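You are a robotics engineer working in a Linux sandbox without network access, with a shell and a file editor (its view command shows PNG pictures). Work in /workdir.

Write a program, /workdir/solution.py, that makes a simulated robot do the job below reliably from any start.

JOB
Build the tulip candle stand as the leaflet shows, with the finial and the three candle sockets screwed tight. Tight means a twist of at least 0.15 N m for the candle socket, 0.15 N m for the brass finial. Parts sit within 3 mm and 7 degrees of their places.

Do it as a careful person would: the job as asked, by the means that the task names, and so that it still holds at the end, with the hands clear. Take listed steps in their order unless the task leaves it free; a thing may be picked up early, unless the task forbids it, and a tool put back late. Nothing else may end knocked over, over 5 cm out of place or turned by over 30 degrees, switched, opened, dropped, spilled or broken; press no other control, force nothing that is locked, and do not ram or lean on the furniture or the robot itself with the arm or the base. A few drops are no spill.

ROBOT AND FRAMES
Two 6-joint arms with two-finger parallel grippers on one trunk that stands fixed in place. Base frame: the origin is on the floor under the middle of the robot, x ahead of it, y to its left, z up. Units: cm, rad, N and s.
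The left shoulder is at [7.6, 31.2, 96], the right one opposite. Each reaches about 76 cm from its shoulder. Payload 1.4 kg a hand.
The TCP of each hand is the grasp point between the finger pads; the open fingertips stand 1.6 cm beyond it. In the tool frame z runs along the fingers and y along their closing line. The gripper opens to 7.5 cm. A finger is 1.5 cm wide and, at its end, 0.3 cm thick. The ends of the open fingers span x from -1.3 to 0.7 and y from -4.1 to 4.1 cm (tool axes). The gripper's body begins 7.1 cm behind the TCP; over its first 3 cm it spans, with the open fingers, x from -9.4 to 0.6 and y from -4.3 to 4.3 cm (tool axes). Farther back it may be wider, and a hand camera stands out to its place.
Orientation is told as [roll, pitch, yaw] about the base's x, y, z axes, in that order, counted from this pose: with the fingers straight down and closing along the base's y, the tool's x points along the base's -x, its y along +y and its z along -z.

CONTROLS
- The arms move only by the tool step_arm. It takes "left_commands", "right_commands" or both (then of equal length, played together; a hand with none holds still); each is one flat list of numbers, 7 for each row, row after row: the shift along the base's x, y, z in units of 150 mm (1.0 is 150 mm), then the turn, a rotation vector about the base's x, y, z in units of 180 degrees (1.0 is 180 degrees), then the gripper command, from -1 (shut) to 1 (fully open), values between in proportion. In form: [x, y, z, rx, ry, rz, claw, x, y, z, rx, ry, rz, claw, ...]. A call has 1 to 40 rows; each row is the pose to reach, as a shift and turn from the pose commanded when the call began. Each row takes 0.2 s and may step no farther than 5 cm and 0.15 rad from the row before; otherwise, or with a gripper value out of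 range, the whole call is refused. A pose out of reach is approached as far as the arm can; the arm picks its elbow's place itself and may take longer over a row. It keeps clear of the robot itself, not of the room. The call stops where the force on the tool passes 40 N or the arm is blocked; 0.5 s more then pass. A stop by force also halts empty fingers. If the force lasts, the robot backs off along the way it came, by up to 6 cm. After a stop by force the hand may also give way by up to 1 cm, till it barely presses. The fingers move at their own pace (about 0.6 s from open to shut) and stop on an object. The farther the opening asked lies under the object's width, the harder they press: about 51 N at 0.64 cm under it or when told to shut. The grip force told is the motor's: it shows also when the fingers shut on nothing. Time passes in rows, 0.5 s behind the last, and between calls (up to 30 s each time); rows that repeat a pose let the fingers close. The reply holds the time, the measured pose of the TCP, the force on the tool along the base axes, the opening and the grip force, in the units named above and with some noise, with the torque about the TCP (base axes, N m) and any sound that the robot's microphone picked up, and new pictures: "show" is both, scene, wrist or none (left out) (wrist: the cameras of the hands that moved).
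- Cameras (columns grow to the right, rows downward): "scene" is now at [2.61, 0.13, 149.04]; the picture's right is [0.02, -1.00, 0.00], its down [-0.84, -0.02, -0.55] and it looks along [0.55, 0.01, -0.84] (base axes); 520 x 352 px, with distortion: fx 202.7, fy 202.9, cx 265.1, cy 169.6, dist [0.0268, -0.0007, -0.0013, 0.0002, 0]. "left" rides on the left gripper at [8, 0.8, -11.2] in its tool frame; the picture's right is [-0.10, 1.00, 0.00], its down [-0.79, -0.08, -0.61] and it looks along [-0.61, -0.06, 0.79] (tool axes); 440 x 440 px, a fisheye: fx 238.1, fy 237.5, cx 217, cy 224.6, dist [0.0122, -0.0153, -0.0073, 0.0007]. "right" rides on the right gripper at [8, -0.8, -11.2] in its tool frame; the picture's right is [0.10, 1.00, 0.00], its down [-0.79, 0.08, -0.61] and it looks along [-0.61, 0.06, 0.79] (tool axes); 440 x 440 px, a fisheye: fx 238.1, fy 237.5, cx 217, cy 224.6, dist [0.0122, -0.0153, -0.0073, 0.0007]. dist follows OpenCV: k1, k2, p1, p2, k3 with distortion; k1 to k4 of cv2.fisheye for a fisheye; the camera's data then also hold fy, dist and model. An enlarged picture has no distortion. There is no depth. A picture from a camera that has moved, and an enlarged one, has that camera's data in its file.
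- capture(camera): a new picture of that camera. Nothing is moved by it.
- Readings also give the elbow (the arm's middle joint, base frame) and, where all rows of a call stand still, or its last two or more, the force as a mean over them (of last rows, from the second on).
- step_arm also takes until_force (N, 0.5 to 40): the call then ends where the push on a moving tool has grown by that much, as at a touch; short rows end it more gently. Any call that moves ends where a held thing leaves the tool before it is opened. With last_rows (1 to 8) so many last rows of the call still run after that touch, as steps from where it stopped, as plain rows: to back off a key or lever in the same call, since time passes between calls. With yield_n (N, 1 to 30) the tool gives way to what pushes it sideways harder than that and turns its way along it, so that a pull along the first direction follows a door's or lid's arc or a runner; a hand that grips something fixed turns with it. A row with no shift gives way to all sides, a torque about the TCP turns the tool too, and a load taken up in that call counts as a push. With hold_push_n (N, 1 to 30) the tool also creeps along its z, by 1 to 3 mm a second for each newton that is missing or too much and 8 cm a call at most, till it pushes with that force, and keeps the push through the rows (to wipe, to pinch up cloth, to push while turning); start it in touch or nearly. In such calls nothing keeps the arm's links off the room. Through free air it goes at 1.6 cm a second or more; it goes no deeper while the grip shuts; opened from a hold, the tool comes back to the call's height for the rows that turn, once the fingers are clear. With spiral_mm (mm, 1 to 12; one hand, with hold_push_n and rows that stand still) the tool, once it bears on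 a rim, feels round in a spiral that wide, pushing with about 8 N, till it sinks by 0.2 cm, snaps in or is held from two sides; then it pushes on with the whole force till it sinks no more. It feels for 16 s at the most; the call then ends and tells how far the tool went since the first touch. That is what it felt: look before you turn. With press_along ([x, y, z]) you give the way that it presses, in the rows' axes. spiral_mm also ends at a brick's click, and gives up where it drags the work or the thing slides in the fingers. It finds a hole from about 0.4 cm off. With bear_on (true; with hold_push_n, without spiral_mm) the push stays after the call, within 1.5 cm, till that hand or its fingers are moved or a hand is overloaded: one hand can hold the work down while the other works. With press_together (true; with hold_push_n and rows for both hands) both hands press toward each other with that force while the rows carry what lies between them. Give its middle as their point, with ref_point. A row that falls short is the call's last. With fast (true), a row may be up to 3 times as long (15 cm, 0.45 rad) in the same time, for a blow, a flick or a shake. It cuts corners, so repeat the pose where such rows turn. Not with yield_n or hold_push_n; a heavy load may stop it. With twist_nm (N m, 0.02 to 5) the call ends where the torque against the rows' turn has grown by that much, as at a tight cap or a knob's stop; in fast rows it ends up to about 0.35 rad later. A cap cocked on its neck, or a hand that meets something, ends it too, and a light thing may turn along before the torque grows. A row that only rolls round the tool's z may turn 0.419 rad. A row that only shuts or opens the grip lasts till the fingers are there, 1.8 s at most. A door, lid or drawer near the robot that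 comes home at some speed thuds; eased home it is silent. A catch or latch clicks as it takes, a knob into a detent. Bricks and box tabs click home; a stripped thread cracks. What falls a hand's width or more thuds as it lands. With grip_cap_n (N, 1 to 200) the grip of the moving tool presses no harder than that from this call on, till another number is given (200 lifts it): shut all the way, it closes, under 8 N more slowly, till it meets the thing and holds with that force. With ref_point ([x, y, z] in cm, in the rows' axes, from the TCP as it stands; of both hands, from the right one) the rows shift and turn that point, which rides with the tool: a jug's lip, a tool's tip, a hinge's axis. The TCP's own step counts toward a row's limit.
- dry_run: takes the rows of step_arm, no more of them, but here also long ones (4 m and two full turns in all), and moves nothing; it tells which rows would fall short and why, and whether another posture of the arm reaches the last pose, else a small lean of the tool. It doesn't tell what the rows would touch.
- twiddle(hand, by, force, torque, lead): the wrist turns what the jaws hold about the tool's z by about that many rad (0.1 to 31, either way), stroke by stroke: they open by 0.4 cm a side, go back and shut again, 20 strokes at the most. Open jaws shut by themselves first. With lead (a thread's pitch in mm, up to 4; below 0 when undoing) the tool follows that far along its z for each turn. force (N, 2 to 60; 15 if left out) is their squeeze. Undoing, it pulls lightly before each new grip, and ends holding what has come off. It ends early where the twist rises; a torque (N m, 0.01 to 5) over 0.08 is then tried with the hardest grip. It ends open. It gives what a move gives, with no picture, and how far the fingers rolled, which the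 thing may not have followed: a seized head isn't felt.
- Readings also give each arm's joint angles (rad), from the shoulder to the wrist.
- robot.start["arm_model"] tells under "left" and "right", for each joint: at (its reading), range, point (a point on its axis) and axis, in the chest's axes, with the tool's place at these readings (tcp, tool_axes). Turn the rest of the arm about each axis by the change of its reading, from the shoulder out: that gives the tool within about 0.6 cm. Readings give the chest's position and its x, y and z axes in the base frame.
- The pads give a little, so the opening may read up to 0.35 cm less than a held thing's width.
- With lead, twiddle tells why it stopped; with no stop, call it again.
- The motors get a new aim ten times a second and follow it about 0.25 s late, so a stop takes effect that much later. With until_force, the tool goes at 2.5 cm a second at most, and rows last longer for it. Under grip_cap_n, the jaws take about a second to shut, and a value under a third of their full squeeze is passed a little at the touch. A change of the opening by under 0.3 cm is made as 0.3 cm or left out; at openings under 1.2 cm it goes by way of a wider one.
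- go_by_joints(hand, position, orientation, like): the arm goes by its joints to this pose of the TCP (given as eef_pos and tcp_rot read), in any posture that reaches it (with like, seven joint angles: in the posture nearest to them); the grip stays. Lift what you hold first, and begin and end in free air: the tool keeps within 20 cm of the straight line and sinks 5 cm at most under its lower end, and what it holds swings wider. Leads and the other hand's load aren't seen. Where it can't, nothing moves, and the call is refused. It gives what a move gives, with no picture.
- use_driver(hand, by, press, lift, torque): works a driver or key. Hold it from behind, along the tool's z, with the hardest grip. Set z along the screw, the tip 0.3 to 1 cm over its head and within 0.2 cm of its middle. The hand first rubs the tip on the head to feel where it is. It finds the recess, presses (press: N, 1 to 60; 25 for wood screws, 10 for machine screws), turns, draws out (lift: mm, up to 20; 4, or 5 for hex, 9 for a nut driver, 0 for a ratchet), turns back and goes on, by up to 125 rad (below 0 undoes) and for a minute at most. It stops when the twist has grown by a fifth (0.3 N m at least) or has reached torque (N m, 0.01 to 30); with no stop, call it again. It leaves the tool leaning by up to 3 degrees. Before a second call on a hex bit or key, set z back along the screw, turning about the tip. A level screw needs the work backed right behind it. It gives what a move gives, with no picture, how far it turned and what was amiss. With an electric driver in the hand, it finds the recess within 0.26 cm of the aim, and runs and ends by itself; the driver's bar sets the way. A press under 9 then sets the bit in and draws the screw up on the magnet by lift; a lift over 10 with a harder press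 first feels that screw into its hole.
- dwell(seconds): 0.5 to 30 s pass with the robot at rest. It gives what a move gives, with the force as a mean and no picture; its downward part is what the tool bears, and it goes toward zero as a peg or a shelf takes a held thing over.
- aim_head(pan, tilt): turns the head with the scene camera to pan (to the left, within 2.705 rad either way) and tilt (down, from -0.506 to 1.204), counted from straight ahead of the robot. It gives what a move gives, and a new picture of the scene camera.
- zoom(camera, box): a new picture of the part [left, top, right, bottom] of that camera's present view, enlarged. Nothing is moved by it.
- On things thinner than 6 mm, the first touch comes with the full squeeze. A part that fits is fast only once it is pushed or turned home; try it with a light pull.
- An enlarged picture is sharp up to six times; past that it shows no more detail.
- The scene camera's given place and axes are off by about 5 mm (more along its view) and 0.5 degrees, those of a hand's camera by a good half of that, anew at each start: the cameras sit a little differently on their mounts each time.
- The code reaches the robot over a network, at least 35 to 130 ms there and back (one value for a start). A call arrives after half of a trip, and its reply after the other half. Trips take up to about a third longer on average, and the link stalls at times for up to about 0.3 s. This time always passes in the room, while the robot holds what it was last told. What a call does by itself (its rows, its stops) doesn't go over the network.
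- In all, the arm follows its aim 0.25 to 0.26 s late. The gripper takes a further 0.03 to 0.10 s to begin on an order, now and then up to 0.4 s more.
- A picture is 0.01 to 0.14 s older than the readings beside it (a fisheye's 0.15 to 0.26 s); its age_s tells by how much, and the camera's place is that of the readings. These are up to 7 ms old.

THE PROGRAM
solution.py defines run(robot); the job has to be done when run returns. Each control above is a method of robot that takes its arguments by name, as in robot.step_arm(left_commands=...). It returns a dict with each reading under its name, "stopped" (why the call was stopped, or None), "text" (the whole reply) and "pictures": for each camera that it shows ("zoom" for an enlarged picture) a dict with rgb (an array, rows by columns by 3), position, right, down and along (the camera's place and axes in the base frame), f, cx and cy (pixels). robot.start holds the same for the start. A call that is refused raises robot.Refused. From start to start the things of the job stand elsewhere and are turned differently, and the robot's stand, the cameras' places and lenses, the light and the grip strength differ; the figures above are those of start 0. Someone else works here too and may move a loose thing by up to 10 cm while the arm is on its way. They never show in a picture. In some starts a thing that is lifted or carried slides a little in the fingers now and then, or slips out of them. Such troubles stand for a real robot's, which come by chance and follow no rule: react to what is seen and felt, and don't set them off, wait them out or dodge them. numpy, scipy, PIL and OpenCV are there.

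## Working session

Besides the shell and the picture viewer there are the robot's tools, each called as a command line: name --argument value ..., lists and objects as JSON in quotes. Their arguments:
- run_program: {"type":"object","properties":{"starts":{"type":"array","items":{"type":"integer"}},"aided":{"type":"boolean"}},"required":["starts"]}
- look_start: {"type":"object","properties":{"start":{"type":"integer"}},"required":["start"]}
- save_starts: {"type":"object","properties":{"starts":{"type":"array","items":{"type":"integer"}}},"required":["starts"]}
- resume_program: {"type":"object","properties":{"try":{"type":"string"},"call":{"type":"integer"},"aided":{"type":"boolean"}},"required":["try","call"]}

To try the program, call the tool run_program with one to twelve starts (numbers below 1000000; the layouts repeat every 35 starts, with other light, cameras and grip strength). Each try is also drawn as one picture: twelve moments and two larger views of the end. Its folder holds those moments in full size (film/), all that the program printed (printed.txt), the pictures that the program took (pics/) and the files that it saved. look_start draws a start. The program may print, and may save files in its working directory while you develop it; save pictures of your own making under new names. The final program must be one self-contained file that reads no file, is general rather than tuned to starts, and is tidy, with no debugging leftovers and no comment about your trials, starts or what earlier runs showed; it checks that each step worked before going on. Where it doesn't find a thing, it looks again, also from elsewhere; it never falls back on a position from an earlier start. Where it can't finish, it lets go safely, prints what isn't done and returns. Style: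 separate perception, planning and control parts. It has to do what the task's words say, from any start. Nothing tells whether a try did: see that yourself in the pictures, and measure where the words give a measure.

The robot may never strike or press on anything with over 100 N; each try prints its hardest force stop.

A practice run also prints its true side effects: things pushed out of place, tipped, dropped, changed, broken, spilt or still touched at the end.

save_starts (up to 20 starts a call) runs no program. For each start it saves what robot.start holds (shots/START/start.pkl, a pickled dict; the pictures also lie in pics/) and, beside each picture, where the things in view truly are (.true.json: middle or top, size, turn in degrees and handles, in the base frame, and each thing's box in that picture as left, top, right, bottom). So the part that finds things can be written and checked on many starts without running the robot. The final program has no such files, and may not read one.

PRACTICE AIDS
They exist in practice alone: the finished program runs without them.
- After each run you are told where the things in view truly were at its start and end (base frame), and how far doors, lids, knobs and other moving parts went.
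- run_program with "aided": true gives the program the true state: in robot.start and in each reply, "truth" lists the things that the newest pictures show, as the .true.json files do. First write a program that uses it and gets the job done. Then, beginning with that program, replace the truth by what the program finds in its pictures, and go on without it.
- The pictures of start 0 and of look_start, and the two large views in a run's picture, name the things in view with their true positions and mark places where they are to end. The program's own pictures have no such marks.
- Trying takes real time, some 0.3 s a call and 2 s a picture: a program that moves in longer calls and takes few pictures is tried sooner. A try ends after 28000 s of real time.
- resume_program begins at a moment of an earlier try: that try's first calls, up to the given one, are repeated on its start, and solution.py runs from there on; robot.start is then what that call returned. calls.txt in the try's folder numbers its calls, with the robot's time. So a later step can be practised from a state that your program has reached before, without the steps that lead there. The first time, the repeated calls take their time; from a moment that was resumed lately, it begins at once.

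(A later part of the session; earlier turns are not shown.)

```bash
cd /workdir; cat src/80_job.py; cat dev.py
```

```text
# =====================================================================================
# The job
# =====================================================================================

class Job:
    """Goes through the leaflet, and starts a step over where it did not work."""

    ATTEMPTS = 8

    def __init__(self, robot):
        estimate, link = Estimate(), Link(robot)
        self.arms = [Arm(link, side, estimate) for side in ('left', 'right')]
        self.eyes = Eyes(link, estimate, self.arms)
        self.plan = Planner(self.eyes, self.arms)
        self.hands = Hands(self.eyes, self.plan)
        self.seats = {}

    def insist(self, step, *arguments):
        """Does a step; after trouble it takes the hands away, looks at everything again and starts the step over."""
        for attempt in range(self.ATTEMPTS):
            try:
                if attempt:
                    self.recover(keep_hold=attempt % 2 == 1)
                return step(*arguments)
            except Trouble as trouble:
                print('Trouble:', trouble)
                self.plan.setbacks += [arm.at for arm in self.arms]
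        raise Trouble('no attempt worked')

    def free_hands(self, keep_hold=False):
        """Takes both hands clear of the work."""
        for arm in self.arms:
            part = arm.held
            if part and not arm.grips(part.kind):
                arm.grip(0)
            if part and arm.width < 0.25:
                arm.held = None
                self.eyes.lose(part)
            if not arm.held and arm.opening == 0:
                arm.grip(arm.width + 1.6)
            if self.hands.is_out(arm):
                with suppress(Stop):
                    arm.bear(arm.bearing_force)
                    self.hands.withdraw(arm, float(np.clip(self.plan.summit() + 3 - arm.at[2, 3], 0, 7)) + 1)
        self.rest_hands(keep_hold)

    def rest_hands(self, keep_hold=False):
        """Takes the hands to their rest: first the idle one, unless the other is in its way."""
        idle, busy = sorted(self.arms, key=lambda arm: (bool(arm.held), -np.linalg.norm((arm.at - self.eyes.foot.at)[:2, 3])))
        with suppress(NoWay):
            self.hands.rest(idle)
        for arm in (busy, idle):
            if arm.held and not (keep_hold and arm.grips(arm.held.kind)):
                self.hands.put_down(arm)
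            self.hands.rest(arm)

    def recover(self, keep_hold=False):
        if self.eyes.layout:
            self.free_hands(keep_hold)
            for arm in self.arms:
                arm.loosen(0.3)
            self.eyes.survey()
            self.examine()

    def examine(self):
        for part in self.eyes.loose:
            if part.rivals:
                self.hands.examine(part)

    def need(self, kind):
        """The parts of a kind that stand ready; if none is known, it looks for them with the hands' cameras too."""
        eyes = self.eyes
        ready = lambda: [part for part in eyes.parts if part.kind is kind and not part.seat]
        middle, *trays = eyes.layout.places
        for arm, place in zip(self.arms * 2, (*trays, middle, middle)):
            if not ready():
                self.hands.go(arm, self.plan.viewpoint(arm, np.r_[place, 0]), FULL_OPENING)
                eyes.search_with(arm)
                self.hands.rest(arm)
                self.examine()
        if not ready():
            raise Trouble('no %s is to be seen' % kind)
        return ready()

    def look_round(self):
        for arm in self.arms:
            arm.park_at(self.plan.rest_pose(arm))
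        for pan, tilt in ((0.0, 1.0), (0.0, 0.85), (0.25, 1.1), (-0.25, 1.1)):
            self.eyes.turn_head(pan, tilt)
            if self.eyes.map_trays():
                self.eyes.survey()
                return self.need(FOOT)
        raise Trouble('the trays are not to be seen')

    def calibrate(self, arm, tray):
        self.need(FOOT)
        self.hands.calibrate(arm, tray)
        self.hands.rest(arm)
        self.eyes.map_trays()
        self.examine()

    def place_foot(self):
        """Brings the foot to where both arms will reach all its branches."""
        self.need(FOOT)
        for _ in range(2):
            tow = self.plan.choose_tow(self.eyes.foot, self.eyes.layout.room)
            if tow:
                self.hands.rest(self.plan.other(tow[0]))
                self.hands.tow(*tow)

    def fetch(self, seat):
        """Takes up a part for a seat and tells with which arm.

        One that lies awkwardly is first laid down in a better way; where it is hemmed in, a neighbour is moved.
        """
        self.rest_hands()
        self.eyes.remember()
        parts = [seat.part] if seat.part else self.need(seat.kind)
        choice = self.plan.choose_fetch(parts, seat)
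        neighbours = [other for other in self.eyes.near(parts[0].middle, parts[0].kind.size + 2) if other in self.eyes.loose]
        if choice is None and (move := self.plan.choose_fetch(parts) or self.plan.choose_fetch(neighbours)):
            self.hands.pick(*move)
            self.hands.put_down(move[0], seat if move[1] in parts else None)
            self.recover()
            choice = self.plan.choose_fetch(self.need(seat.kind), seat)
        if choice is None:
            raise Trouble('no arm can take a %s to its place' % seat.kind)
        self.hands.pick(*choice)
        return choice[0]

    def mount(self, seat):
        """Puts a part on a seat, screws it tight if it is of that kind, and checks it."""
        hands, plan, kind = self.hands, self.plan, seat.kind
        self.need(FOOT)
        if seat.part and kind.screws:
            arm = max(self.arms, key=lambda arm: plan.choose_stroke(arm, seat)[0])
            _, tilt, first, angle = plan.choose_stroke(arm, seat)
            hands.watchers = [arm]
            hands.approach(arm, seat.part, lambda: grasp(kind, seat.part.at, first - angle / 2, max(tilt, 20 * DEG)), kind.lift)
        else:
            arm = next((arm for arm in self.arms if arm.held and arm.held.kind is kind), None) or self.fetch(seat)
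            azimuth = plan.choose_azimuth(arm, seat)
            hands.line_up(arm, seat, azimuth)
            (hands.feed if kind is BRANCH else hands.lower)(arm, seat, azimuth)
            if kind.screws:
                hands.start_thread(arm, seat)
            hands.let_go(arm, seat)
        if kind.screws:
            hands.screw(arm, seat)
        hands.withdraw(arm, kind.lift)
        hands.check_seated(seat)
        seat.done = True

    def prepare(self):
        self.insist(self.look_round)
        for arm, tray in zip(self.arms, self.eyes.layout.trays):
            self.insist(self.calibrate, arm, tray)
        self.insist(self.place_foot)

    def assemble(self):
        """Fills all empty seats in the leaflet's order."""
        for kind, carrier, places, entry in LEAFLET:
            if kind not in self.seats:
                self.seats[kind] = [Seat(kind, part, place, entry)
                                    for part in self.eyes.stand if part.kind is carrier for place in places]
            while seats := [seat for seat in self.seats[kind] if not seat.done]:
                self.insist(self.mount, self.plan.choose_seat(seats))

    def build(self):
        """Builds the stand, looks it over with the hands clear, and mends what is amiss."""
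        self.prepare()
        for _ in range(2):
            self.assemble()
            self.insist(self.free_hands)
            missing = self.eyes.missing()
            if not missing:
                return
            for part in missing:
                self.eyes.lose(part)
            self.recover()

    def finish(self):
        """Takes the hands clear, and tells what is left undone."""
        for attempt in range(4):
            try:
                for arm in self.arms:
                    if arm.held and attempt > 1:
                        self.hands.release(arm)
                self.free_hands()
                break
            except Trouble as trouble:
                print('Trouble:', trouble)
        undone = [(kind.count - sum(seat.done for seat in self.seats.get(kind, [])), kind) for kind, *_ in LEAFLET]
        undone = ['%d x %s' % entry for entry in undone if entry[0]]
        print('Not done: ' + ', '.join(undone) if undone else 'The candle stand is built.')


def run(robot):
    job = Job(robot)
    try:
        job.build()
    except Trouble as trouble:
        print('Giving up:', trouble)
    job.finish()

# ---------------------------------------------------------------- development hooks
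import pickle, time, os, traceback, sys
from PIL import Image
np.set_printoptions(precision=2, suppress=True, linewidth=200)
MM = np.array([10, 10, 10, 1 / DEG, 1 / DEG, 1 / DEG])
REC = []; SHOT = [0]; TAG = ['']
def packed(r):
    if not r.get('pictures'): return r
    return dict(r, pictures={k: dict(p, rgb=cv2.imencode('.png', np.ascontiguousarray(p['rgb']))[1].tobytes()) for k, p in r['pictures'].items()})
def watch(s, r):
    for line in r.get('text', '').splitlines():
        if any(w in line.lower() for w in ('sound', 'heard', 'crack', 'thud', 'click')): print('   [call %d: %s]' % (s.n, line[:150]))
class Recorder:
    def __init__(s, robot):
        s.r = robot; s.start = robot.start; s.Refused = robot.Refused; s.n = 0; s.clock = robot.start['clock']; s.last = robot.start; s.truth = {}
        s.f = open('rec.pkl', 'wb'); pickle.dump(('start', {}, robot.start), s.f)
    def __getattr__(s, name):
        def call(**kw):
            r = getattr(s.r, name)(**kw); s.n += 1; s.last = r; s.clock = r.get('clock', s.clock)
            if s.f.tell() > 30e6: s.f.close(); s.f = open('rec.pkl.%05d' % s.n, 'wb')
            pickle.dump((name, kw, packed(r)), s.f); s.f.flush(); watch(s, r)
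            if r.get('truth'): s.truth = {i: t for i, t in enumerate(list(r['truth']) + list(s.truth.values())[:16])}
            if any('out of reach' in k for k in r): print('   [call %d fell short]' % s.n)
            if r.get('stopped'): print('   [call %d stopped: %s]' % (s.n, r['stopped']))
            return r
        return call
def overlay(fit, pic, scale=1.0):
    im = cv2.resize(pic.rgb, None, fx=scale, fy=scale, interpolation=cv2.INTER_CUBIC)
    for b in fit.bodies:
        s = fit.sighting(pic, b, 300)
        col = (0, 255, 255) if isinstance(b, Arm) else (255, 0, 255) if isinstance(b.parent, Arm) else (0, 255, 0)
        for u in s.pixels:
            cv2.circle(im, tuple(int(round(16 * x)) for x in (u + 0.5) * scale - 0.5), 14, col, -1, cv2.LINE_AA, 4)
    return im[::-1, ::-1] if pic.camera.at[2, 1] > 0 else im
def name_of(b): return b.side if isinstance(b, Arm) else b.kind.name.split()[-1] if hasattr(b, 'kind') else 'holder'
_run = Eyes.fit
def report(fit, t0=None):
    if not fit.bodies or QUIET[0]: return fit
    TAG[0] = '>'.join([f.name for f in traceback.extract_stack() if f.name in TRACED][-2:]) + TAG[0][-6:] * TAG[0].endswith(' retry') * (t0 == 1)
    SHOT[0] += 1; text = []; now = fit.estimate.save(); cam = fit.pictures[0].camera
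    fit.estimate.restore(fit.prior); before = [inv(cam.at) @ b.at for b in fit.bodies]; fit.estimate.restore(now)
    for b, p in zip(fit.bodies, before):
        sups = [(lambda s: '%.2f/%d' % (s.support(), len(s)))(fit.sighting(pic, b)) for pic in fit.pictures]
        if any(not x.endswith('/0') for x in sups):
            text.append('%s %s d%.1f' % (name_of(b), ','.join(sups), 10 * np.linalg.norm((inv(cam.at) @ b.at)[:3, 3] - p[:3, 3])))
    print('  #%d %s: %s' % (SHOT[0], TAG[0], '; '.join(text[:18 if any(w in TAG[0] for w in ('missing', 'survey', 'check_round')) else 5])))
    ims = [np.ascontiguousarray(overlay(fit, p)) for p in fit.pictures]
    h = max(i.shape[0] for i in ims)
    im = np.hstack([np.pad(i, ((0, h - i.shape[0]), (0, 0), (0, 0))) for i in ims])
    cv2.putText(im, '%d %s' % (SHOT[0], TAG[0]), (4, 18), 0, 0.6, (255, 255, 0), 2)
    Image.fromarray(im).save('f%03d.jpg' % SHOT[0], quality=88)
    return fit
Eyes.fit = lambda *a, **k: report(_run(*a, **k))
_retry = Fit.retry
def retry_logged(fit, *a, **k):
    TAG[0] += ' retry'; return report(_retry(fit, *a, **k), 1)
Fit.retry = retry_logged
def things(reply):
    t = reply.get('truth', [])
    return t
class _P(pickle.Pickler):
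    def persistent_id(s, o):
        if isinstance(o, Recorder): return 'robot'
        if isinstance(o, (type, Kind, Shape)):
            for k, v in globals().items():
                if v is o and (k.isupper() or isinstance(o, type)): return 'g:' + k if not (isinstance(o, type) and o.__module__ != __name__) else None
            if isinstance(o, Shape):
                for k, v in globals().items():
                    if isinstance(v, Kind) and v.shape is o: return 's:' + k
                    if isinstance(v, Kind) and v.stored is o: return 't:' + k
        return None
def _pic_state(p): return {k: v for k, v in p.__dict__.items() if k not in ('slope', 'maps', 'tints')}
def _pic_set(p, d):
    p.__dict__.update(d); p.maps = {}
    tone = cv2.GaussianBlur(np.sqrt(p.rgb.astype(np.float32) + 12), (0, 0), 0.9)
    p.slope = [cv2.Sobel(tone, cv2.CV_32F, *order, ksize=3) / 8 for order in ((1, 0), (0, 1))]
Picture.__getstate__, Picture.__setstate__ = _pic_state, _pic_set
def checkpoint(job, name):
    with open('ck_%s.pkl' % name, 'wb') as f: _P(f).dump((job, SHOT[0], job.robot.n, job.robot.clock))
    print('== checkpoint %s at call %d' % (name, job.robot.n))
def restore(robot, path):
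    class U(pickle.Unpickler):
        def persistent_load(s, p):
            return robot if p == 'robot' else globals()[p[2:]] if p[0] == 'g' else globals()[p[2:]].shape if p[0] == 's' else globals()[p[2:]].stored
    job, SHOT[0], robot.n, _ = U(open(path, 'rb')).load()
    return job

TRACED = 'survey need calibrate approach pick line_up poise feed lower check_seated screw tow missing search_with examine check_round'.split()
JOB = [None]
def traced(cls, name, after):
    inner = getattr(cls, name)
    def outer(self, *a, **k):
        out = inner(self, *a, **k); text = after(self, out, *a, **k)
        if text: print('   ', name, text)
        return out
    setattr(cls, name, outer)
def F(v): return np.array2string(np.asarray(v, float), precision=1, suppress_small=True, separator=' ')
traced(Hands, 'inspect', lambda s, out, part, seat, r: 'miss %s sd %s' % (F(seat.miss(part) * MM), F(part.doubt(seat.parent)[:3] * 10)))
traced(Hands, 'align', lambda s, out, arm, seat, *a: F(seat.miss(arm.held) * MM))
traced(Hands, 'clasp', lambda s, out, arm, kind, sq: 'w %.2f sq %d' % (arm.width, sq) if not (kind.screws and sq == kind.squeeze and arm.held is None and kind in [p.kind for p in s.eyes.stand]) else '')
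traced(Hands, 'turn', lambda s, out, arm, seat, angle: '%s %d deg T %s f %s w %.2f az %d' % (out, angle / DEG, arm.torque, F(arm.force), arm.width, attitude(arm.at)[0] / DEG))
traced(Hands, 'is_tight', lambda s, out, arm, seat: '%s T %s w %.2f miss %.1f' % (out, TW[-6:], arm.width, 10 * seat.miss(seat.part)[2]))
TW = []
traced(Arm, 'follow', lambda s, out, *a, **k: TW.append(round(float(s.torque[2]), 2)))
traced(Hands, 'start_thread', lambda s, out, arm, seat: '%s miss %s f %s' % (out, F(seat.miss(arm.held) * MM), F(arm.force)))
traced(Planner, 'choose_fetch', lambda s, out, *a: out and '%s at %s tilt %d az %d' % (out[0].side, F(out[1].at[:3, 3]), out[2] / DEG + .5, out[3] / DEG))
traced(Planner, 'choose_tow', lambda s, out, *a: out and '%s %s' % (out[0].side, [(F(p[:2, 3]), round(azimuth_of(p[:3, 0]) / DEG)) for p in out[2][::6]]))
traced(Planner, 'choose_stroke', lambda s, out, arm, seat: out[1] and '%s tilt %d angle %d' % (arm.side, out[1] / DEG + .5, out[3] / DEG + .5))
traced(Eyes, 'adopt', lambda s, out, part, m: bool(s.background) and '%s %s lean %d yaw %d score %.2f' % (part.kind, F(m.at[:3, 3]), lean_of(m.at) / DEG, part.yaw / DEG, m.score))
def nearest_truth(part):
    ts = [t for t in JOB[0].robot.truth.values() if part.kind.name.split()[-1] in t['name']]
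    t = min(ts, key=lambda t: np.linalg.norm(np.array(t['centre'][:2]) - part.middle[:2]), default=None)
    return t and (t['centre'], t.get('tilt'), t.get('yaw'))
QUIET = [False]
_examine = Eyes.examine
def examine_logged(s, part, pictures):
    QUIET[0] = True
    try: _examine(s, part, pictures)
    finally: QUIET[0] = False
    report(Fit(s.estimate, pictures, [part], [*s.arms, *s.parts]))
    print('    examined', part.kind, 'OK' if part in s.parts else 'REJECTED', F(part.middle), 'lean %d yaw %d' % (lean_of(part.at) / DEG, part.yaw / DEG), nearest_truth(part))
Eyes.examine = examine_logged
traced(Eyes, 'survey', lambda s, out: 'lost %s foot %s' % ([p.kind for p in s.lost], F(s.foot.at[:3, 3])))
traced(Arm, 'move', lambda s, out, *a, **k: any(f.name == 'feed' for f in traceback.extract_stack()[-5:-2]) and s.held and min((F(t.miss(s.held)[:3] * 10) for t in JOB[0].seats[BRANCH] if np.linalg.norm(t.miss(s.held)[:2]) < 1), default=''))
_insist = Job.insist; COUNT = [0]
def insist(job, step, *a):
    name = step.__name__ if step.__name__ != 'mount' else '%s%d' % (a[0].kind.name.split()[-1], sum(s.done for s in job.seats[a[0].kind]) + 1)
    if step.__name__ == 'mount': checkpoint(job, name)
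    print('STEP', name, 'clock %.0f' % job.robot.clock, F(a[0].at[:3, 3]) if step.__name__ == 'mount' else ''); sys.stdout.flush()
    if STOP_AT and name == STOP_AT: raise Trouble('dev stop')
    return _insist(job, step, *a)
Job.insist = insist
STOP_AT = None
_prepare = Job.prepare
Job.prepare = lambda job: None if job.seats else _prepare(job)
def run(robot):
    robot = Recorder(robot); real = sys.stdout; sys.stdout = open('log.txt', 'w', buffering=1)
    try:
        if robot.start['clock'] > 0: job = restore(robot, open('/workdir/resume.txt').read().strip())
        else: job = Job(robot); job.robot = robot
        JOB[0] = job; print('first call', robot.n)
        try: job.build()
        except Trouble as trouble: print('Giving up:', trouble)
        job.finish(); print('clock', robot.clock)
    except BaseException: traceback.print_exc(file=sys.stdout)
    sys.stdout.close(); sys.stdout = real; step = ''; shown = 0
    lines = open('log.txt').read().splitlines()
    for line in lines:
        if line.startswith('STEP'): step = line.split()[1]
        if line.startswith(('Trouble', 'Giving')) and shown < 12: print(step, line[:100]); shown += 1
    print('\n'.join(l[:150] for l in (lines[-6:] if any('Traceback' in l for l in lines) else lines[-2:])))
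```

```bash
cd /workdir; cat src/70_skills.py
```

```text
# =====================================================================================
# Control: handling the parts
# =====================================================================================

STROKE_TWIST, TIGHT_TWIST, FIRM_SQUEEZE, PROOF_TURN = 0.22, 0.28, 48, 15 * DEG
TOUCH = 3.5


class Hands:
    """What the arms do with the parts, each move checked by the cameras or by feel."""

    def __init__(self, eyes, plan):
        self.eyes, self.plan = eyes, plan
        self.watchers = []

    def go(self, arm, goal, opening=None):
        arm.opening = opening or arm.opening
        arm.follow(self.plan.route(arm, goal))

    def is_out(self, arm):
        return np.linalg.norm((arm.at - self.plan.rest_pose(arm))[:3, 3]) > 4

    def rest(self, arm):
        if self.is_out(arm):
            self.go(arm, self.plan.rest_pose(arm))

    def withdraw(self, arm, height):
        arm.follow(self.plan.way_up(arm, height))

    def calibrate(self, arm, tray):
        """Learns how an arm's readings and camera are off, by looking at a tray and at the foot."""
        eyes, foot = self.eyes, self.eyes.foot
        self.go(arm, self.plan.viewpoint(arm, np.r_[tray, 0]), FULL_OPENING)
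        eyes.fit([eyes.whole(arm)], [arm, *(part for part in eyes.loose if np.linalg.norm(part.middle[:2] - tray) < 20)])
        if eyes.lost:
            eyes.search_with(arm)
        for turn, opening in ((30 * DEG, FULL_OPENING), (-30 * DEG, 3.0)):
            self.go(arm, self.plan.viewpoint(arm, foot.at[:3, 3], turn * arm.sign, 35 * DEG, 7), opening)
            if opening == FULL_OPENING:
                foot.loosen(spread(2, 0, 0, 2))
                self.confirm(eyes.fit([eyes.whole(arm)], [arm, foot]), foot)
            self.confirm(eyes.look([arm], (foot.at[:3, 3] + 12 * Z + arm.at[:3, 3]) / 2, 7), foot)

    def confirm(self, fit, part, least=CLEAR):
        """Makes sure that a part, or the foot with all that is on it, shows in the pictures of a fit."""
        if fit.support(self.eyes.stand if part is self.eyes.foot else [part]) < least:
            fit.undo()
            if part in self.eyes.loose:
                self.eyes.doubt(part)
            raise Trouble('the %s is not where it was' % part.kind)

    def examine(self, part):
        """Looks closely, with the head and with a hand, at a part that was found out of its place."""
        eyes, centre = self.eyes, part.middle
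        overhead = eyes.zoom(None, centre, part.kind.size + 3)
        arm = min(eyes.arms, key=lambda arm: np.linalg.norm(centre - arm.chain.base) + 15 * bool(arm.held))
        self.go(arm, self.plan.viewpoint(arm, centre))
        eyes.fit([eyes.whole(arm)], [arm, *(other for other in eyes.near(centre, 15) if not other.rivals)])
        eyes.examine(part, [overhead, eyes.zoom(arm, centre, part.kind.size + 4)])
        self.rest(arm)

    def approach(self, arm, part, goal, lift):
        """Brings the open fingers straight down round a part; goal tells the tool's pose from where the part is seen."""
        kind = part.kind
        centre = lambda: apply(part.at, (3, 0, 11) if kind is FOOT else (kind.middle + kind.grip_point) / 2)
        radius = 1.25 * min(kind.size, 5)
        self.go(arm, self.plan.overhead(arm, goal(), lift), kind.opening)
        if part in self.eyes.loose:
            self.eyes.check_round(arm, part.middle)
        arm.move(shifted(goal(), lift * Z), 1.0)
        part.loosen(spread(0.3, 1, 0.05, 3) if is_lying(part.at) else spread(0.15, 0, 0, 0.1 if kind.round else 1))
        for _ in range(3):
            self.confirm(self.eyes.look([arm], centre() + Z, max(7, radius)), part)
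            off = np.linalg.norm(goal()[:2, 3] - arm.at[:2, 3])
            if off > 0.3:
                arm.move(shifted(goal(), lift * Z), 0.5)
            if off < 0.8:
                break
        for _ in range(2):
            arm.move(goal(), 0.5)
            touches, short = arm.force[2] > TOUCH, arm.at[2, 3] - goal()[2, 3]
            if touches or short < 0.4:
                break
        if short > 0.7:
            raise Trouble('the fingers met something on their way to the %s' % kind)
        self.confirm(self.eyes.look([arm], centre(), max(4.5, radius)), part, 0.25)
        end = goal()
        if touches:
            end[2, 3] = max(end[2, 3], arm.at[2, 3] + 0.15)
            arm.move(end, 0.3)
        arm.settle(end, 0 * Z, np.array([1, 1, 0.7, 4, 4, 4]), 0.13)

    def clasp(self, arm, kind, squeeze):
        arm.grip(0, squeeze)
        if not arm.grips(kind):
            arm.grip(0)
        if not arm.grips(kind):
            raise Trouble('the fingers missed the %s' % kind)

    def pick(self, arm, part, tilt, azimuth):
        kind, turn = part.kind, azimuth - part.yaw
        self.approach(arm, part, lambda: grasp(kind, part.at, part.yaw + turn, tilt), kind.lift)
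        self.clasp(arm, kind, kind.squeeze)
        if part.shape is not kind.shape:
            self.eyes.holders.append(part.at[:3, 3])
        if part.seat:
            part.seat.fill(None)
            part.rest = np.eye(4)
        part.attach(arm, np.r_[0.05, 0.3, 0.05, np.array([2, 1, 2]) * DEG])
        arm.held, part.shape = part, kind.shape
        part.centre_in_hand()
        arm.move(shifted(arm.at, 3 * Z), 0.4)
        self.check_load(arm, self.eyes.look([arm], part.middle, max(4, 1.3 * kind.size)))

    def check_load(self, arm, fit):
        """Makes sure that the held part is seen as it lies in the fingers."""
        part = arm.held
        if not arm.grips(part.kind):
            raise Trouble('the %s has slipped' % part.kind)
        if fit.support([part]) < 0.5 or not part.kind.round:
            fit.retry(part, fit.promising(part, part.big_slips()))
            self.confirm(fit, part, 0.25)

    def inspect(self, part, seat, radius):
        """Looks at a part and at its seat together."""
        kind = part.kind
        mouth, under = apply(seat.at, (0, 0, min(seat.entry, 2.5))), apply(part.at, (min(1, kind.grip_at), 0, min(kind.height / 2, 2)))
        return self.eyes.look(self.watchers, (mouth + under) / 2, max(radius, np.linalg.norm(mouth - under) / 2 + 2.5))

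    def align(self, arm, seat, azimuth, height=None, tolerance=0.06, tries=6):
        part = arm.held
        height = seat.miss(part)[2] if height is None else height
        weights = np.array([1, 1, 0.25, 3.5, 3.5, 0.3 if part.kind.round else 3.5])
        arm.settle(holding_at(part, seat, height, azimuth), part.local[:3, 3], weights, tolerance, tries)

    def line_up(self, arm, seat, azimuth):
        """Brings the held part to just above its seat, with the other hand's camera watching from the side."""
        part, watcher = arm.held, self.plan.other(arm)
        self.rest(watcher)
        self.go(arm, holding_at(part, seat, self.plan.hover(seat), azimuth))
        watcher.opening = FULL_OPENING
        track = self.plan.way_to_watch(watcher, apply(seat.at, (0, 0, min(seat.entry, 4))), holding_at(part, seat, 0, azimuth))
        self.watchers = [arm, watcher] if track else [arm]
        if track:
            watcher.follow(track)
        self.eyes.foot.loosen(spread(0.15, 0, 0, 0.7))
        if seat.parent is not self.eyes.foot:
            seat.parent.loosen(spread(0.01, 0.3))
        part.allow_slip(0.15, 3 * DEG)
        fit = self.inspect(part, seat, 7)
        self.confirm(fit, self.eyes.foot, 0.28)
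        self.check_load(arm, fit)
        if np.hypot(*seat.miss(part)[:2]) > 0.4:
            arm.move(holding_at(part, seat, seat.miss(part)[2], azimuth), 0.4)
        arm.move(holding_at(part, seat, seat.entry + 1.1, azimuth), 0.5)
        self.poise(arm, seat, azimuth)

    def poise(self, arm, seat, azimuth):
        """Sets the held part exactly over its seat."""
        part = arm.held
        arm.move(holding_at(part, seat, seat.entry + 0.45, azimuth), 0.3)
        part.allow_slip(0.05, DEG)
        self.check_load(arm, self.inspect(part, seat, 4.5))
        self.align(arm, seat, azimuth, seat.entry + 0.3, 0.12 if part.kind is GLASS else 0.06)

    def feed(self, arm, seat, azimuth):
        """Feeds a branch's peg into its pocket in short steps and looks after each, as it may catch and swing unfelt.

        The peg is kept toward the wrist's side of the pocket, where it does not dig in.
        """
        part = arm.held
        side = (apply(arm.at, -17 * Z) - part.at[:3, 3]) * (1, 1, 0)
        side /= max(np.linalg.norm(side), 6)
        height = lambda: seat.miss(part)[2]
        ease = lambda to, lean: arm.move(shifted(holding_at(part, seat, to, azimuth), lean * side), 0.25, arm.bearing_force)
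        for _ in range(14):
            goal = max(min(height() - 0.7, seat.entry - 0.55), -0.05)
            ease(goal, 0.08 if goal > 0 else 0.04)
            if height() > goal + 0.35:
                ease(height() + 0.1, 0.2)
                ease(goal, 0.16)
            self.review(arm, seat)
            if seat.holds(part) and height() < 0.2:
                return
            if height() > seat.entry - 0.3:
                arm.move(shifted(arm.at, (seat.entry + 0.7 - height()) * Z), 0.3)
                self.poise(arm, seat, azimuth)
            elif np.linalg.norm(seat.miss(part)[3:]) > 1.5 * DEG:
                ease(height() + 0.05, 0.04)
        raise Trouble('the %s does not go into its pocket' % part.kind)

    def review(self, arm, seat):
        """Looks how the held part stands to its seat after it may have touched that."""
        arm.held.allow_slip(0.05, 4 * DEG)
        self.eyes.foot.loosen(spread(0.03, 0, 0, 0.3))
        self.check_load(arm, self.inspect(arm.held, seat, 4.5))

    def lower(self, arm, seat, azimuth):
        """Lets the held part down on its seat, or on the first turn of its thread, and presses lightly."""
        part = arm.held
        end = seat.entry - 0.3 if part.kind.screws else 0.0
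        stops = (seat.entry - 1.5, 3.3, 2.0) if part.kind is GLASS else (seat.entry - 0.4, seat.entry - 1.1)
        for attempt in range(4):
            for height in [stop for stop in stops if stop > end + 0.4] + [end]:
                arm.move(shifted(arm.at, (height - seat.miss(part)[2]) * Z), 0.25, arm.bearing_force)
                if seat.miss(part)[2] > height + 0.45:
                    break
                if part.kind is GLASS and height == 3.3:
                    self.check_load(arm, self.inspect(part, seat, 5.5))
                if height > end:
                    self.align(arm, seat, azimuth, None, 0.09, 2)
            arm.bear(-2.0 * Z)
            self.review(arm, seat)
            if seat.miss(part)[2] < end + (0.2 if part.kind.screws else 0.3) and np.hypot(*seat.miss(part)[:2]) < 0.3:
                return
            arm.move(shifted(arm.at, (seat.entry + 0.9 - seat.miss(part)[2]) * Z), 0.3)
            self.poise(arm, seat, azimuth)
        raise Trouble('the %s does not go on its place' % part.kind)

    def let_go(self, arm, seat):
        part = arm.held
        arm.bear(0 * Z)
        part.attach(seat.parent, spread(0.05, 1))
        arm.held = None
        seat.fill(part)
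        arm.grip(part.kind.opening)

    def check_seated(self, seat):
        """Makes sure that a part that was let go sits where it belongs."""
        part = seat.part
        last = part.local
        home = seat.local @ upright((0, 0, 0), azimuth_of((inv(seat.local) @ last)[:3, 0]) * part.kind.round)
        part.put(seat.parent, home, spread(0.12, 2, 0.12, 0.1 if part.kind.round else 2))
        self.eyes.foot.loosen(spread(0.05, 0, 0, 0.5))
        fit = self.inspect(part, seat, max(5, 1.4 * part.kind.size))
        if fit.support([part]) < 0.45:
            fit.retry(part, [difference(last, home)])
        if fit.support([part]) < 0.25:
            self.eyes.lose(part)
            raise Trouble('the %s is not to be seen on its place' % part.kind)
        if not seat.holds(part):
            raise Trouble('the %s does not sit right' % part.kind)

    def turn(self, arm, seat, angle):
        """Turns the gripped part clockwise by an angle; tells whether it met a twist on the way."""
        axis, start, parts = seat.at[:3, 3], arm.at, math.ceil(angle / (95 * DEG))
        for index in range(parts):
            shares = (index + eased(math.ceil(angle / parts / 0.1) + 1)) / parts
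            track = arm.track([turned_about(start, axis, -share * angle) for share in shares])
            try:
                arm.follow(track, -1.5 * Z, twist_nm=STROKE_TWIST)
            except Stop as stop:
                if arm.grips(seat.kind) and 'force' in str(stop):
                    raise
                return True
            if arm.torque[2] > 0.8 * STROKE_TWIST:
                return True
        return False

    def is_tight(self, arm, seat):
        """Turns the gripped part on in small steps; it is tight if the twist at rest rises high, or stays up as the pads slide."""
        start, twists = arm.at, []
        for share in np.arange(1, 7) / 6:
            arm.follow(arm.track([turned_about(start, seat.at[:3, 3], -share * PROOF_TURN)]), -1.5 * Z)
            twists.append(arm.torque[2])
            if twists[-1] > TIGHT_TWIST:
                return True
        return min(twists[-2:]) > STROKE_TWIST

    def start_thread(self, arm, seat):
        """Gives the held part its first turn, where there is room for that, and tries by a light pull that its thread took."""
        self.rest(self.plan.other(arm))
        self.watchers = [arm]
        angle = self.plan.first_stroke(arm, seat)
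        if angle > 85 * DEG:
            self.turn(arm, seat, angle)
            before = arm.at
            arm.bear(2.5 * Z)
            if arm.at[2, 3] - before[2, 3] > 0.4:
                raise Trouble('the thread of the %s has not taken' % seat.kind)

    def swing(self, arm, seat, azimuth, tilt):
        """Takes the open fingers round a screwed part to another azimuth and tilt."""
        at = pose((*seat.at[:2, 3], seat.part.at[2, 3]))
        now, leaning = attitude(arm.at)
        bearing = self.plan.bearing(arm, at[:3, 3])
        now, azimuth = (bearing + wrap(angle - bearing) for angle in (now, azimuth))
        count = math.ceil(max(abs(azimuth - now), abs(tilt - leaning)) / 0.1) + 3
        arm.follow(arm.track([grasp(seat.kind, at, now + t * (azimuth - now), leaning + t * (tilt - leaning))
                              for t in eased(count)]))

    def screw(self, arm, seat):
        """Screws a part in, stroke by stroke, and tries its tightness whenever a stroke has met a twist or it looks home."""
        part, kind = seat.part, seat.kind
        _, tilt, first, angle = self.plan.choose_stroke(arm, seat)
        if tilt is None:
            raise Trouble('there is no room to turn the %s' % kind)
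        home = tight = False
        for count in range(round(24 * math.pi / angle)):
            self.swing(arm, seat, first, tilt)
            if count % 3 == 0 or home:
                part.loosen(spread(0.02, 0.3, 0.15, 0))
                self.eyes.foot.loosen(spread(0.08, 0, 0, 0.7))
                self.confirm(self.inspect(part, seat, 5), part, 0.25)
            home = home or seat.miss(part)[2] < 0.03
            arm.settle(grasp(kind, pose((*seat.at[:2, 3], part.at[2, 3])), first, tilt), 0 * Z,
                       np.array([1, 1, 0.5, 3, 3, 0.3]), 0.2, 3)
            self.clasp(arm, kind, FIRM_SQUEEZE if home else kind.squeeze)
            tight = home and self.is_tight(arm, seat)
            home = tight or self.turn(arm, seat, angle - home * PROOF_TURN)
            arm.bear(0 * Z)
            arm.grip(kind.opening)
            if tight:
                return self.swing(arm, seat, first - angle / 2, max(tilt, 20 * DEG))
        raise Trouble('the %s does not get tight' % kind)

    def put_down(self, arm, seat=None):
        """Sets the held part on a free place, which is handy for a seat if one is given, and lets it go."""
        part, tool = arm.held, self.plan.choose_spot(arm, seat)
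        self.go(arm, shifted(tool, 2.5 * Z))
        arm.move(tool, 0.3, arm.bearing_force)
        arm.bear(-2.0 * Z)
        self.release(arm)
        self.withdraw(arm, part.kind.lift)

    def release(self, arm):
        part = arm.held
        arm.bear(0 * Z)
        part.attach(self.eyes.table, spread(0.3, 2))
        arm.held = None
        arm.grip(part.kind.opening)

    def tow(self, arm, tilt, poses):
        """Draws the foot through some poses by the end of a bracket, lifting it just enough to ease it along."""
        foot = self.eyes.foot
        turn = round(wrap(azimuth_of(poses[0][:3, 0]) - foot.yaw) / THIRD) * THIRD
        foot.nominal = foot.nominal @ upright((0, 0, 0), turn)
        self.approach(arm, foot, lambda: grasp(FOOT, foot.at, foot.yaw + math.pi, tilt), 3.5)
        self.clasp(arm, FOOT, FOOT.squeeze)
        hold = inv(foot.at) @ arm.at
        try:
            arm.bear(8 * Z)
            for leg in range(3):
                tools = [at @ hold for at in poses[6 * leg:6 * leg + 7]]
                path = [between(a, b, t) for a, b in zip(tools[:-1], tools[1:])
                        for t in np.linspace(0, 1, 1 + math.ceil(np.linalg.norm((a - b)[:3, 3]) / 0.45))[1:]]
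                if path:
                    arm.follow(arm.track(path), 8 * Z + 5 * poses[6][:3, 0] * (leg == 1))
        finally:
            at = arm.at @ inv(hold)
            arm.slacken(upright((*at[:2, 3], foot.at[2, 3]), azimuth_of(at[:3, 0])) @ hold)
            at = arm.at @ inv(hold)
            foot.put(self.eyes.table, upright((*at[:2, 3], 0), azimuth_of(at[:3, 0])), spread(0.5, 0.02, 0.01, 3))
            arm.grip(3.5)
        self.withdraw(arm, 4.5)
        self.confirm(self.eyes.look([arm], foot.at[:3, 3] + 10 * Z, 8), foot)
```

```bash
cd /workdir; cat src/60_arm.py; cat x9.py
```

```text
# =====================================================================================
# Control: the arms
# =====================================================================================

class Link:
    """Passes calls on to the robot, and the readings in each reply on to both arms."""

    def __init__(self, robot):
        self.robot, self.arms = robot, []

    def call(self, name, **arguments):
        try:
            reply = getattr(self.robot, name)(**arguments)
        except self.robot.Refused as refusal:
            raise Trouble('the robot refused %s: %s' % (name, refusal)) from None
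        for arm in self.arms:
            arm.read(reply)
        return reply


class Chain:
    """The six joints of an arm."""

    USED = [0, 1, 3, 4, 5, 6]
    STRAIGHTEST_ELBOW = 0.45

    def __init__(self, model, chest):
        self.rest = np.array(model['at'], float)[self.USED]
        self.limits = np.array(model['range'], float)[self.USED]
        self.limits[2, 0] = self.STRAIGHTEST_ELBOW
        self.points = apply(chest, np.array(model['point'])[self.USED])
        self.axes = unit(np.array(model['axis'])[self.USED] @ chest[:3, :3].T)
        self.tool = chest @ pose(model['tcp'], square_up(np.array(model['tool_axes'], float).T))
        self.base = self.points[0]

    def forward(self, joints):
        """The tool's pose, its slope by the joints, and a point on each joint's axis."""
        turn, shift = np.eye(3), np.zeros(3)
        axes, points = np.zeros((2, 6, 3))
        for i, angle in enumerate(joints - self.rest):
            axes[i], points[i] = turn @ self.axes[i], turn @ self.points[i] + shift
            turn = turn @ rot(self.axes[i] * angle)
            shift = points[i] - turn @ self.points[i]
        tool = pose(shift, turn) @ self.tool
        return tool, np.vstack([np.cross(axes, tool[:3, 3] - points).T, axes.T]), points

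    def inverse(self, goal, joints=None):
        """Joint angles that put the tool at the goal, or None."""
        if joints is None:
            bearing = azimuth_of(goal[:3, 3] - self.base)
            turn = wrap(azimuth_of(goal[:3, 1]) - math.pi / 2 - bearing)
            mirror = -np.sign(self.axes[0, 2])
            joints = np.array([-mirror * bearing, 0.4, 1.6, 0.6, math.pi / 2, 0.8 * mirror * turn])
        for _ in range(25):
            tool, slope, _ = self.forward(joints)
            error = difference(goal, tool)
            if np.abs(error[:3]).max() < 2e-3 and np.abs(error[3:]).max() < 1e-4:
                return wrap(joints)
            step = np.linalg.lstsq(slope, error, rcond=1e-6)[0]
            joints = joints + step * min(1.0, 0.5 / np.abs(step).max())
            joints[2] = max(joints[2], 0.33)
        return None

    def room(self, joints):
        """How far the joint nearest to a limit is from it."""
        if joints is None:
            return -1.0
        return float(min(np.min(joints - self.limits[:, 0]), np.min(self.limits[:, 1] - joints)))


class Play:
    """Learns by how much each joint stays behind its aim: a bias, and friction against the way it goes."""

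    GROWTH_WITH_REACH = np.array([0, 0.00026, 0, 0, 0, 0])

    def __init__(self, chain):
        self.chain = chain
        self.value = np.c_[[0, -0.002, -0.001, 0, 0, 0], [0.0045, 0.004, 0.0085, 0.008, 0.0075, 0.007]]
        self.cov = np.tile(np.diag([0.004, 0.0025]) ** 2, (6, 1, 1))

    def lag(self, way, joints):
        reach = np.linalg.norm((self.chain.forward(joints)[0][:3, 3] - self.chain.base)[:2])
        return self.value[:, 0] + way * (self.value[:, 1] + self.GROWTH_WITH_REACH * reach)

    def drift(self, amount):
        self.cov[:, 0, 0] += amount ** 2
        self.cov[:, 1, 1] += (0.3 * amount) ** 2

    def learn(self, way, surprise, moved):
        for i in np.flatnonzero(moved):
            row = np.array([1, way[i]])
            gain = self.cov[i] @ row / (row @ self.cov[i] @ row + 0.002 ** 2)
            self.value[i] += gain * np.clip(surprise[i], -0.02, 0.02)
            self.cov[i] -= np.outer(gain, row @ self.cov[i])


class Arm:
    """One arm. As a frame it is the tool where it truly is: the joints' readings plus estimated offsets."""

    OFFSETS = np.array([0.016, 0.016, 0.016, 0.032, 0.032, 0.032])
    BACKLASH = np.array([0.0022, 0.0008, 0.0003, 0.0003, 0.0006, 0.0008])
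    STIFFNESS = np.array([80.0, 80.0, 80.0, 10.0, 10.0, 10.0])

    def __init__(self, link, side, estimate):
        self.link, self.side, self.estimate = link, side, estimate
        link.arms.append(self)
        self.sign = 1 if side == 'left' else -1
        start = link.robot.start
        self.chain = Chain(start['arm_model'][side], pose(start['chest position'], square_up(np.array(start['chest axes']).T)))
        self.block = estimate.add(self.OFFSETS)
        self.play = Play(self.chain)
        self.way, self.lash = np.zeros(6), np.zeros(6)
        self.joints, self.cached, self.shapes = None, (None, None), {}
        self.read(start)
        self.aim = self.joints
        self.opening, self.squeeze = FULL_OPENING, None
        self.held, self.lead = None, np.zeros(6)
        self.lens = start['pictures'][side]
        self.camera = Frame(self, inv(self.reading) @ camera_pose(self.lens), spread(0.28, 0.35))

    def read(self, reply):
        """Takes in the readings of a reply."""
        side = self.side
        if side + '_eef_pos' in reply:
            axes = Rotation.from_euler('xyz', reply[side + '_tcp_rot']).as_matrix() @ FINGERS_DOWN
            self.update(pose(reply[side + '_eef_pos'], axes), np.array(reply[side + '_joint angles'], float)[Chain.USED])
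            self.force = np.array(reply.get(side + '_mean force', reply[side + '_force']), float)
            self.torque = np.array(reply[side + '_wrist_torque'], float)
            self.width = reply[side + '_grip_width']

    def update(self, reading, coarse):
        """Takes in the tool's pose as read, which tells the joints more finely than their own readings do."""
        joints = self.chain.inverse(reading, coarse)
        joints = coarse if joints is None else joints
        if self.joints is not None:
            travel = np.maximum(np.abs(joints - self.joints) - 0.001, 0)
            self.lash = np.clip(self.lash + np.sign(joints - self.joints) * travel / 0.002, -1, 1)
            backlash = 0.0004 * np.minimum(travel / 0.01, 1) + 0.00015
            wander = (0.0015 * np.sqrt(travel) + 0.004 * min(np.linalg.norm(travel), 2.0)) * (1, 1, 1, 1.5, 1.5, 1.5)
            self.estimate.loosen(self.block, np.hypot(backlash, wander))
        self.reading, self.joints, self.cached = reading, joints, (None, None)

    def loosen(self, share):
        """Gives up a share of what was learnt about the offsets."""
        self.estimate.loosen(self.block, share * self.OFFSETS)

    @property
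    def offsets(self):
        return self.estimate.mean[self.block]

    def posture(self):
        if self.cached[0] is not self.estimate.mean:
            self.cached = self.estimate.mean, self.chain.forward(self.joints + self.offsets - self.BACKLASH * self.lash)
        return self.cached[1]

    @property
    def at(self):
        return self.posture()[0]

    def slope(self):
        rows = np.zeros((6, len(self.estimate.mean)))
        rows[:, self.block] = self.posture()[1]
        return rows

    @property
    def shape(self):
        width = round(self.width, 2)
        if width not in self.shapes:
            self.shapes = {width: gripper_shape(width)}
        return self.shapes[width]

    def solve(self, goal, near=None):
        """The joint readings at which the tool truly is at the goal, or None."""
        joints = self.chain.inverse(goal, None if near is None else near + self.offsets)
        return None if joints is None else joints - self.offsets

    def tool_at(self, joints):
        return self.chain.forward(joints + self.offsets)[0]

    def give(self, joints, force, torque=(0, 0, 0)):
        """By how much the aims must lead the joints for the tool to exert a force and a torque."""
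        return self.chain.forward(joints)[1].T @ np.r_[np.asarray(force) / 100, torque] / self.STIFFNESS

    def track(self, path):
        """The joint readings along a path of tool poses."""
        joints, track, least = self.joints, [], min(0.025, self.chain.room(self.joints) - 0.01)
        for goal in path:
            joints = self.solve(goal, joints)
            if self.chain.room(joints) < least:
                raise NoWay('the %s arm does not reach' % self.side)
            track.append(joints)
        return track

    def aims_for(self, track, push):
        """Aims that make the joints follow a track in spite of friction and backlash while the tool exerts a push."""
        reached, way, aims = self.joints - self.BACKLASH * self.lash, self.way.copy(), []
        aim = self.aim - self.lead
        for count, joints in enumerate(track, 1):
            moves = np.abs(joints - reached) > np.where(np.sign(joints - reached) == way, 0.0003, 0.0008)
            way = np.where(moves, np.sign(joints - reached), way)
            reached = np.where(moves, joints, reached)
            aim = np.where(moves, joints + self.BACKLASH * way + self.play.lag(way, joints), aim)
            lead = self.lead + (self.give(joints, push) - self.lead) * min(1.0, count / min(len(track), 4))
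            aims.append(aim + lead)
        return aims, way, lead

    def send(self, aims, openings=None, **options):
        """Plays joint aims as rows of step_arm; tells why it was stopped, if it was."""
        openings = [self.opening] * len(aims) if openings is None else openings
        rows, last = [], self.aim
        for aim, opening in zip(aims, openings):
            step = difference(self.chain.forward(aim)[0], self.chain.forward(last)[0])
            parts = math.ceil(max(np.linalg.norm(step[:3]) / 4.6, np.linalg.norm(step[3:]) / 0.14, 0.5))
            rows += [(last + (aim - last) * (k + 1) / parts, opening) for k in range(parts)]
            last = aim
        for first in range(0, len(rows), 40):
            origin, commands = self.chain.forward(self.aim)[0], []
            for aim, opening in rows[first:first + 40]:
                step = difference(self.chain.forward(aim)[0], origin)
                commands += [*(step[:3] / 15), *(step[3:] / math.pi), 2 * opening / FULL_OPENING - 1]
            reply = self.link.call('step_arm', **{self.side + '_commands': [float(c) for c in commands]}, **options)
            self.aim, self.opening = aim, opening
            if reply['stopped']:
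                self.aim, self.lead = self.joints, np.zeros(6)
                return reply['stopped']
            if any('out of reach' in key for key in reply):
                self.aim = self.joints + self.lead + self.play.lag(self.way, self.joints)
                if np.abs(aim - self.aim).max() > 0.04:
                    return 'the %s arm fell short' % self.side
        return None

    def play_aims(self, aims, openings=None, **options):
        stopped = self.send(aims + aims[-1:], openings and openings + openings[-1:], **options)
        if stopped:
            raise Stop(stopped)

    def follow(self, track, push=None, openings=None, **options):
        """Moves along a track of joint readings: in touch, with a push in newtons, or else in free air."""
        before = self.joints
        aims, self.way, self.lead = self.aims_for(track, self.bearing_force if push is None else push)
        self.play_aims(aims, openings, **options)
        self.play.drift(0.0005 + 0.004 * min(1.0, np.abs(self.joints - before).max()))
        if push is None:
            surprise = self.aim - self.joints - self.lead - self.play.lag(self.way, self.joints)
            if np.abs(surprise).max() > 0.05:
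                self.aim = self.aim - surprise
            else:
                self.play.learn(self.way, surprise, (self.joints - before) * self.way > 0.004)

    @property
    def bearing_force(self):
        return Z * (self.held.kind.weight if self.held else 0.0)

    def move(self, goal, stride=1.5, push=None, **options):
        self.follow(self.track(line(self.at, goal, stride)), push, **options)

    def settle(self, goal, point, weights, tolerance, tries=6):
        """Creeps to a nearby goal with the joints that promise the least weighted error at a point of the tool.

        If the tool comes to bear on something, it gives up and eases off.
        """
        first, borne = self.aim, self.force[2]
        for _ in range(tries):
            carry = weights[:, None] * lever(self.at[:3, :3] @ point)
            error, slope = carry @ difference(goal, self.at), carry @ self.posture()[1]
            if np.linalg.norm(error) < tolerance:
                return
            lag, bias = self.aim - self.joints - self.lead, self.play.lag(0, self.joints)
            friction, options = self.play.lag(1, self.joints) - bias, []
            for count in (1, 2, 3, 4):
                for used in map(list, combinations(range(6), count)):
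                    step = np.zeros(6)
                    step[used] = np.linalg.solve(slope[:, used].T @ slope[:, used] + 4 * np.eye(count), slope[:, used].T @ error)
                    slack = np.maximum(0.75 * friction - np.sign(step) * (lag - bias), 0)
                    scatter = np.abs(np.sign(step)) * (0.001 + 0.08 * slack)
                    cost = np.sum((slope @ step - error) ** 2) + np.sum((slope * scatter) ** 2)
                    options.append((cost, step, slack))
            _, step, slack = min(options, key=lambda option: option[0])
            if self.chain.room(self.joints + step) < 0.02:
                return
            self.way = np.where(step != 0, np.sign(step), self.way)
            self.play_aims([self.aim + step + np.sign(step) * slack])
            if self.force[2] > max(borne, 0) + 5.5:
                return self.play_aims([first])

    def bear(self, push):
        """Exerts a push where the hand is."""
        self.follow([self.joints] * 3, push)

    def slacken(self, goal):
        """Eases off all pushes, toward a pose in which the tool is borne by what it holds."""
        joints = self.track([goal])[0]
        end, self.way, self.lead = joints + self.play.lag(0, joints), np.zeros(6), np.zeros(6)
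        self.play_aims([self.aim + (end - self.aim) * share for share in eased(6)])

    def grip(self, opening, squeeze=None):
        """Opens or shuts the fingers where the hand is."""
        options = {} if squeeze in (None, self.squeeze) else {'grip_cap_n': squeeze}
        self.squeeze = squeeze or self.squeeze
        opening = min(opening, FULL_OPENING)
        self.play_aims([self.aim], [opening], **options)

    def grips(self, kind):
        """Whether the fingers are shut on something as wide as a kind of part."""
        return self.opening == 0 and abs(self.width + 0.08 - 2 * kind.grip_radius) < 0.28

    def park_at(self, goal):
        """Goes to a pose in free air by the robot's own joint motion, which also tells the aim exactly."""
        joints = self.chain.inverse(goal)
        angles = Rotation.from_matrix(goal[:3, :3] @ FINGERS_DOWN).as_euler('xyz')
        self.link.call('go_by_joints', hand=self.side, position=[float(v) for v in goal[:3, 3]],
                       orientation=[float(v) for v in angles], like=[float(v) for v in np.insert(joints, 2, 0)])
        self.aim, self.way, self.lead = joints, np.sign(joints - self.joints), np.zeros(6)
def claim(n):
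    for k in range(n):
        try: os.close(os.open('/workdir/v/slot%d' % k, os.O_CREAT | os.O_EXCL)); return k
        except FileExistsError: pass
        except OSError: return None
_build = Job.build
def build_x(job):
    slot = claim(3); print('slot', slot, os.getcwd())
    if slot is None: return _build(job)
    job.prepare(); rng = np.random.default_rng(slot); hands, plan, eyes = job.hands, job.plan, job.eyes
    for n, kind in enumerate([CANDLE, BRANCH, SOCKET, GLASS, CANDLE, BRANCH, FINIAL, SOCKET, PAN, CANDLE, GLASS, BRANCH, DISC]):
        print('STEP drop%d%s' % (n, kind.name.split()[-1]), 'clock %.0f' % job.robot.clock)
        try:
            parts = [p for p in eyes.loose if p.kind is kind and not is_lying(p.at) and not any(np.linalg.norm(p.at[:2, 3] - d) < 0.5 for d in job.__dict__.setdefault('dd', []))]
            move = plan.choose_fetch(parts)
            if not move: continue
            arm, part = move[:2]; hands.pick(*move)
            share, up = rng.uniform(0, 0.65), rng.uniform(2, 13)
            goal = shifted(arm.at, share * (eyes.foot.at[:3, 3] - arm.at[:3, 3]) * (1, 1, 0) + up * share ** 0.3 * Z)
            hands.go(arm, goal); print('DROP', kind, F(part.at[:3, 3]), 'call', job.robot.n)
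            arm.grip(kind.opening); arm.held = None; eyes.lose(part)
            job.recover(); checkpoint(job, 'drop%d' % n)
            lying = [p for p in eyes.loose if is_lying(p.at) and p.kind is kind]
            move = plan.choose_fetch(lying) if n in (0, 1, 2, 3, 6) else None
            if move:
                hands.pick(*move); print('REPICKED'); hands.put_down(move[0]); job.recover()
        except Trouble as t:
            print('Trouble:', t)
            try: job.recover()
            except Trouble as t: print('Trouble: again', t)
Job.build = build_x
```

```bash
cd /workdir; for d in runs/021*; do echo $d $(wc -l < $d/calls.txt) $(tail -2 $d/log.txt | tr '\n' ' ' | cut -c1-150); done; df -h /workdir | tail -1; du -sh runs
```

```text
runs/021_start36 622 Not done: 1 x wax pan, 3 x candle socket, 3 x candle, 3 x glass clock 1462.0
runs/021_start37 979 Not done: 1 x candle, 3 x glass clock 2230.5
runs/021_start40 1094 The candle stand is built. clock 2516.0
runs/021_start42 325 Not done: 1 x locking disc, 1 x finial, 3 x wax pan, 3 x candle socket, 3 x candle, 3 x glass clock 749.6
runs/021_start43 381 Not done: 3 x branch, 1 x locking disc, 1 x finial, 3 x wax pan, 3 x candle socket, 3 x candle, 3 x glass clock 1125.3
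runs/021_start45 479 Not done: 1 x finial, 3 x wax pan, 3 x candle socket, 3 x candle, 3 x glass clock 1119.4
runs/021_start46 650 Not done: 1 x candle socket, 3 x candle, 3 x glass clock 1596.8
runs/021_start49 1110 The candle stand is built. clock 2529.5
runs/021_start51 1120 The candle stand is built. clock 2560.0
runs/021_start52 325 Not done: 3 x branch, 1 x locking disc, 1 x finial, 3 x wax pan, 3 x candle socket, 3 x candle, 3 x glass clock 904.0
runs/021_start53 770 Not done: 1 x candle socket, 3 x candle, 3 x glass clock 1636.9
runs/021_start54 381 Not done: 3 x branch, 1 x locking disc, 1 x finial, 3 x wax pan, 3 x candle socket, 3 x candle, 3 x glass clock 1027.2
/dev/vda        252G  3.6G   78G   5% /
2.0G	runs
```

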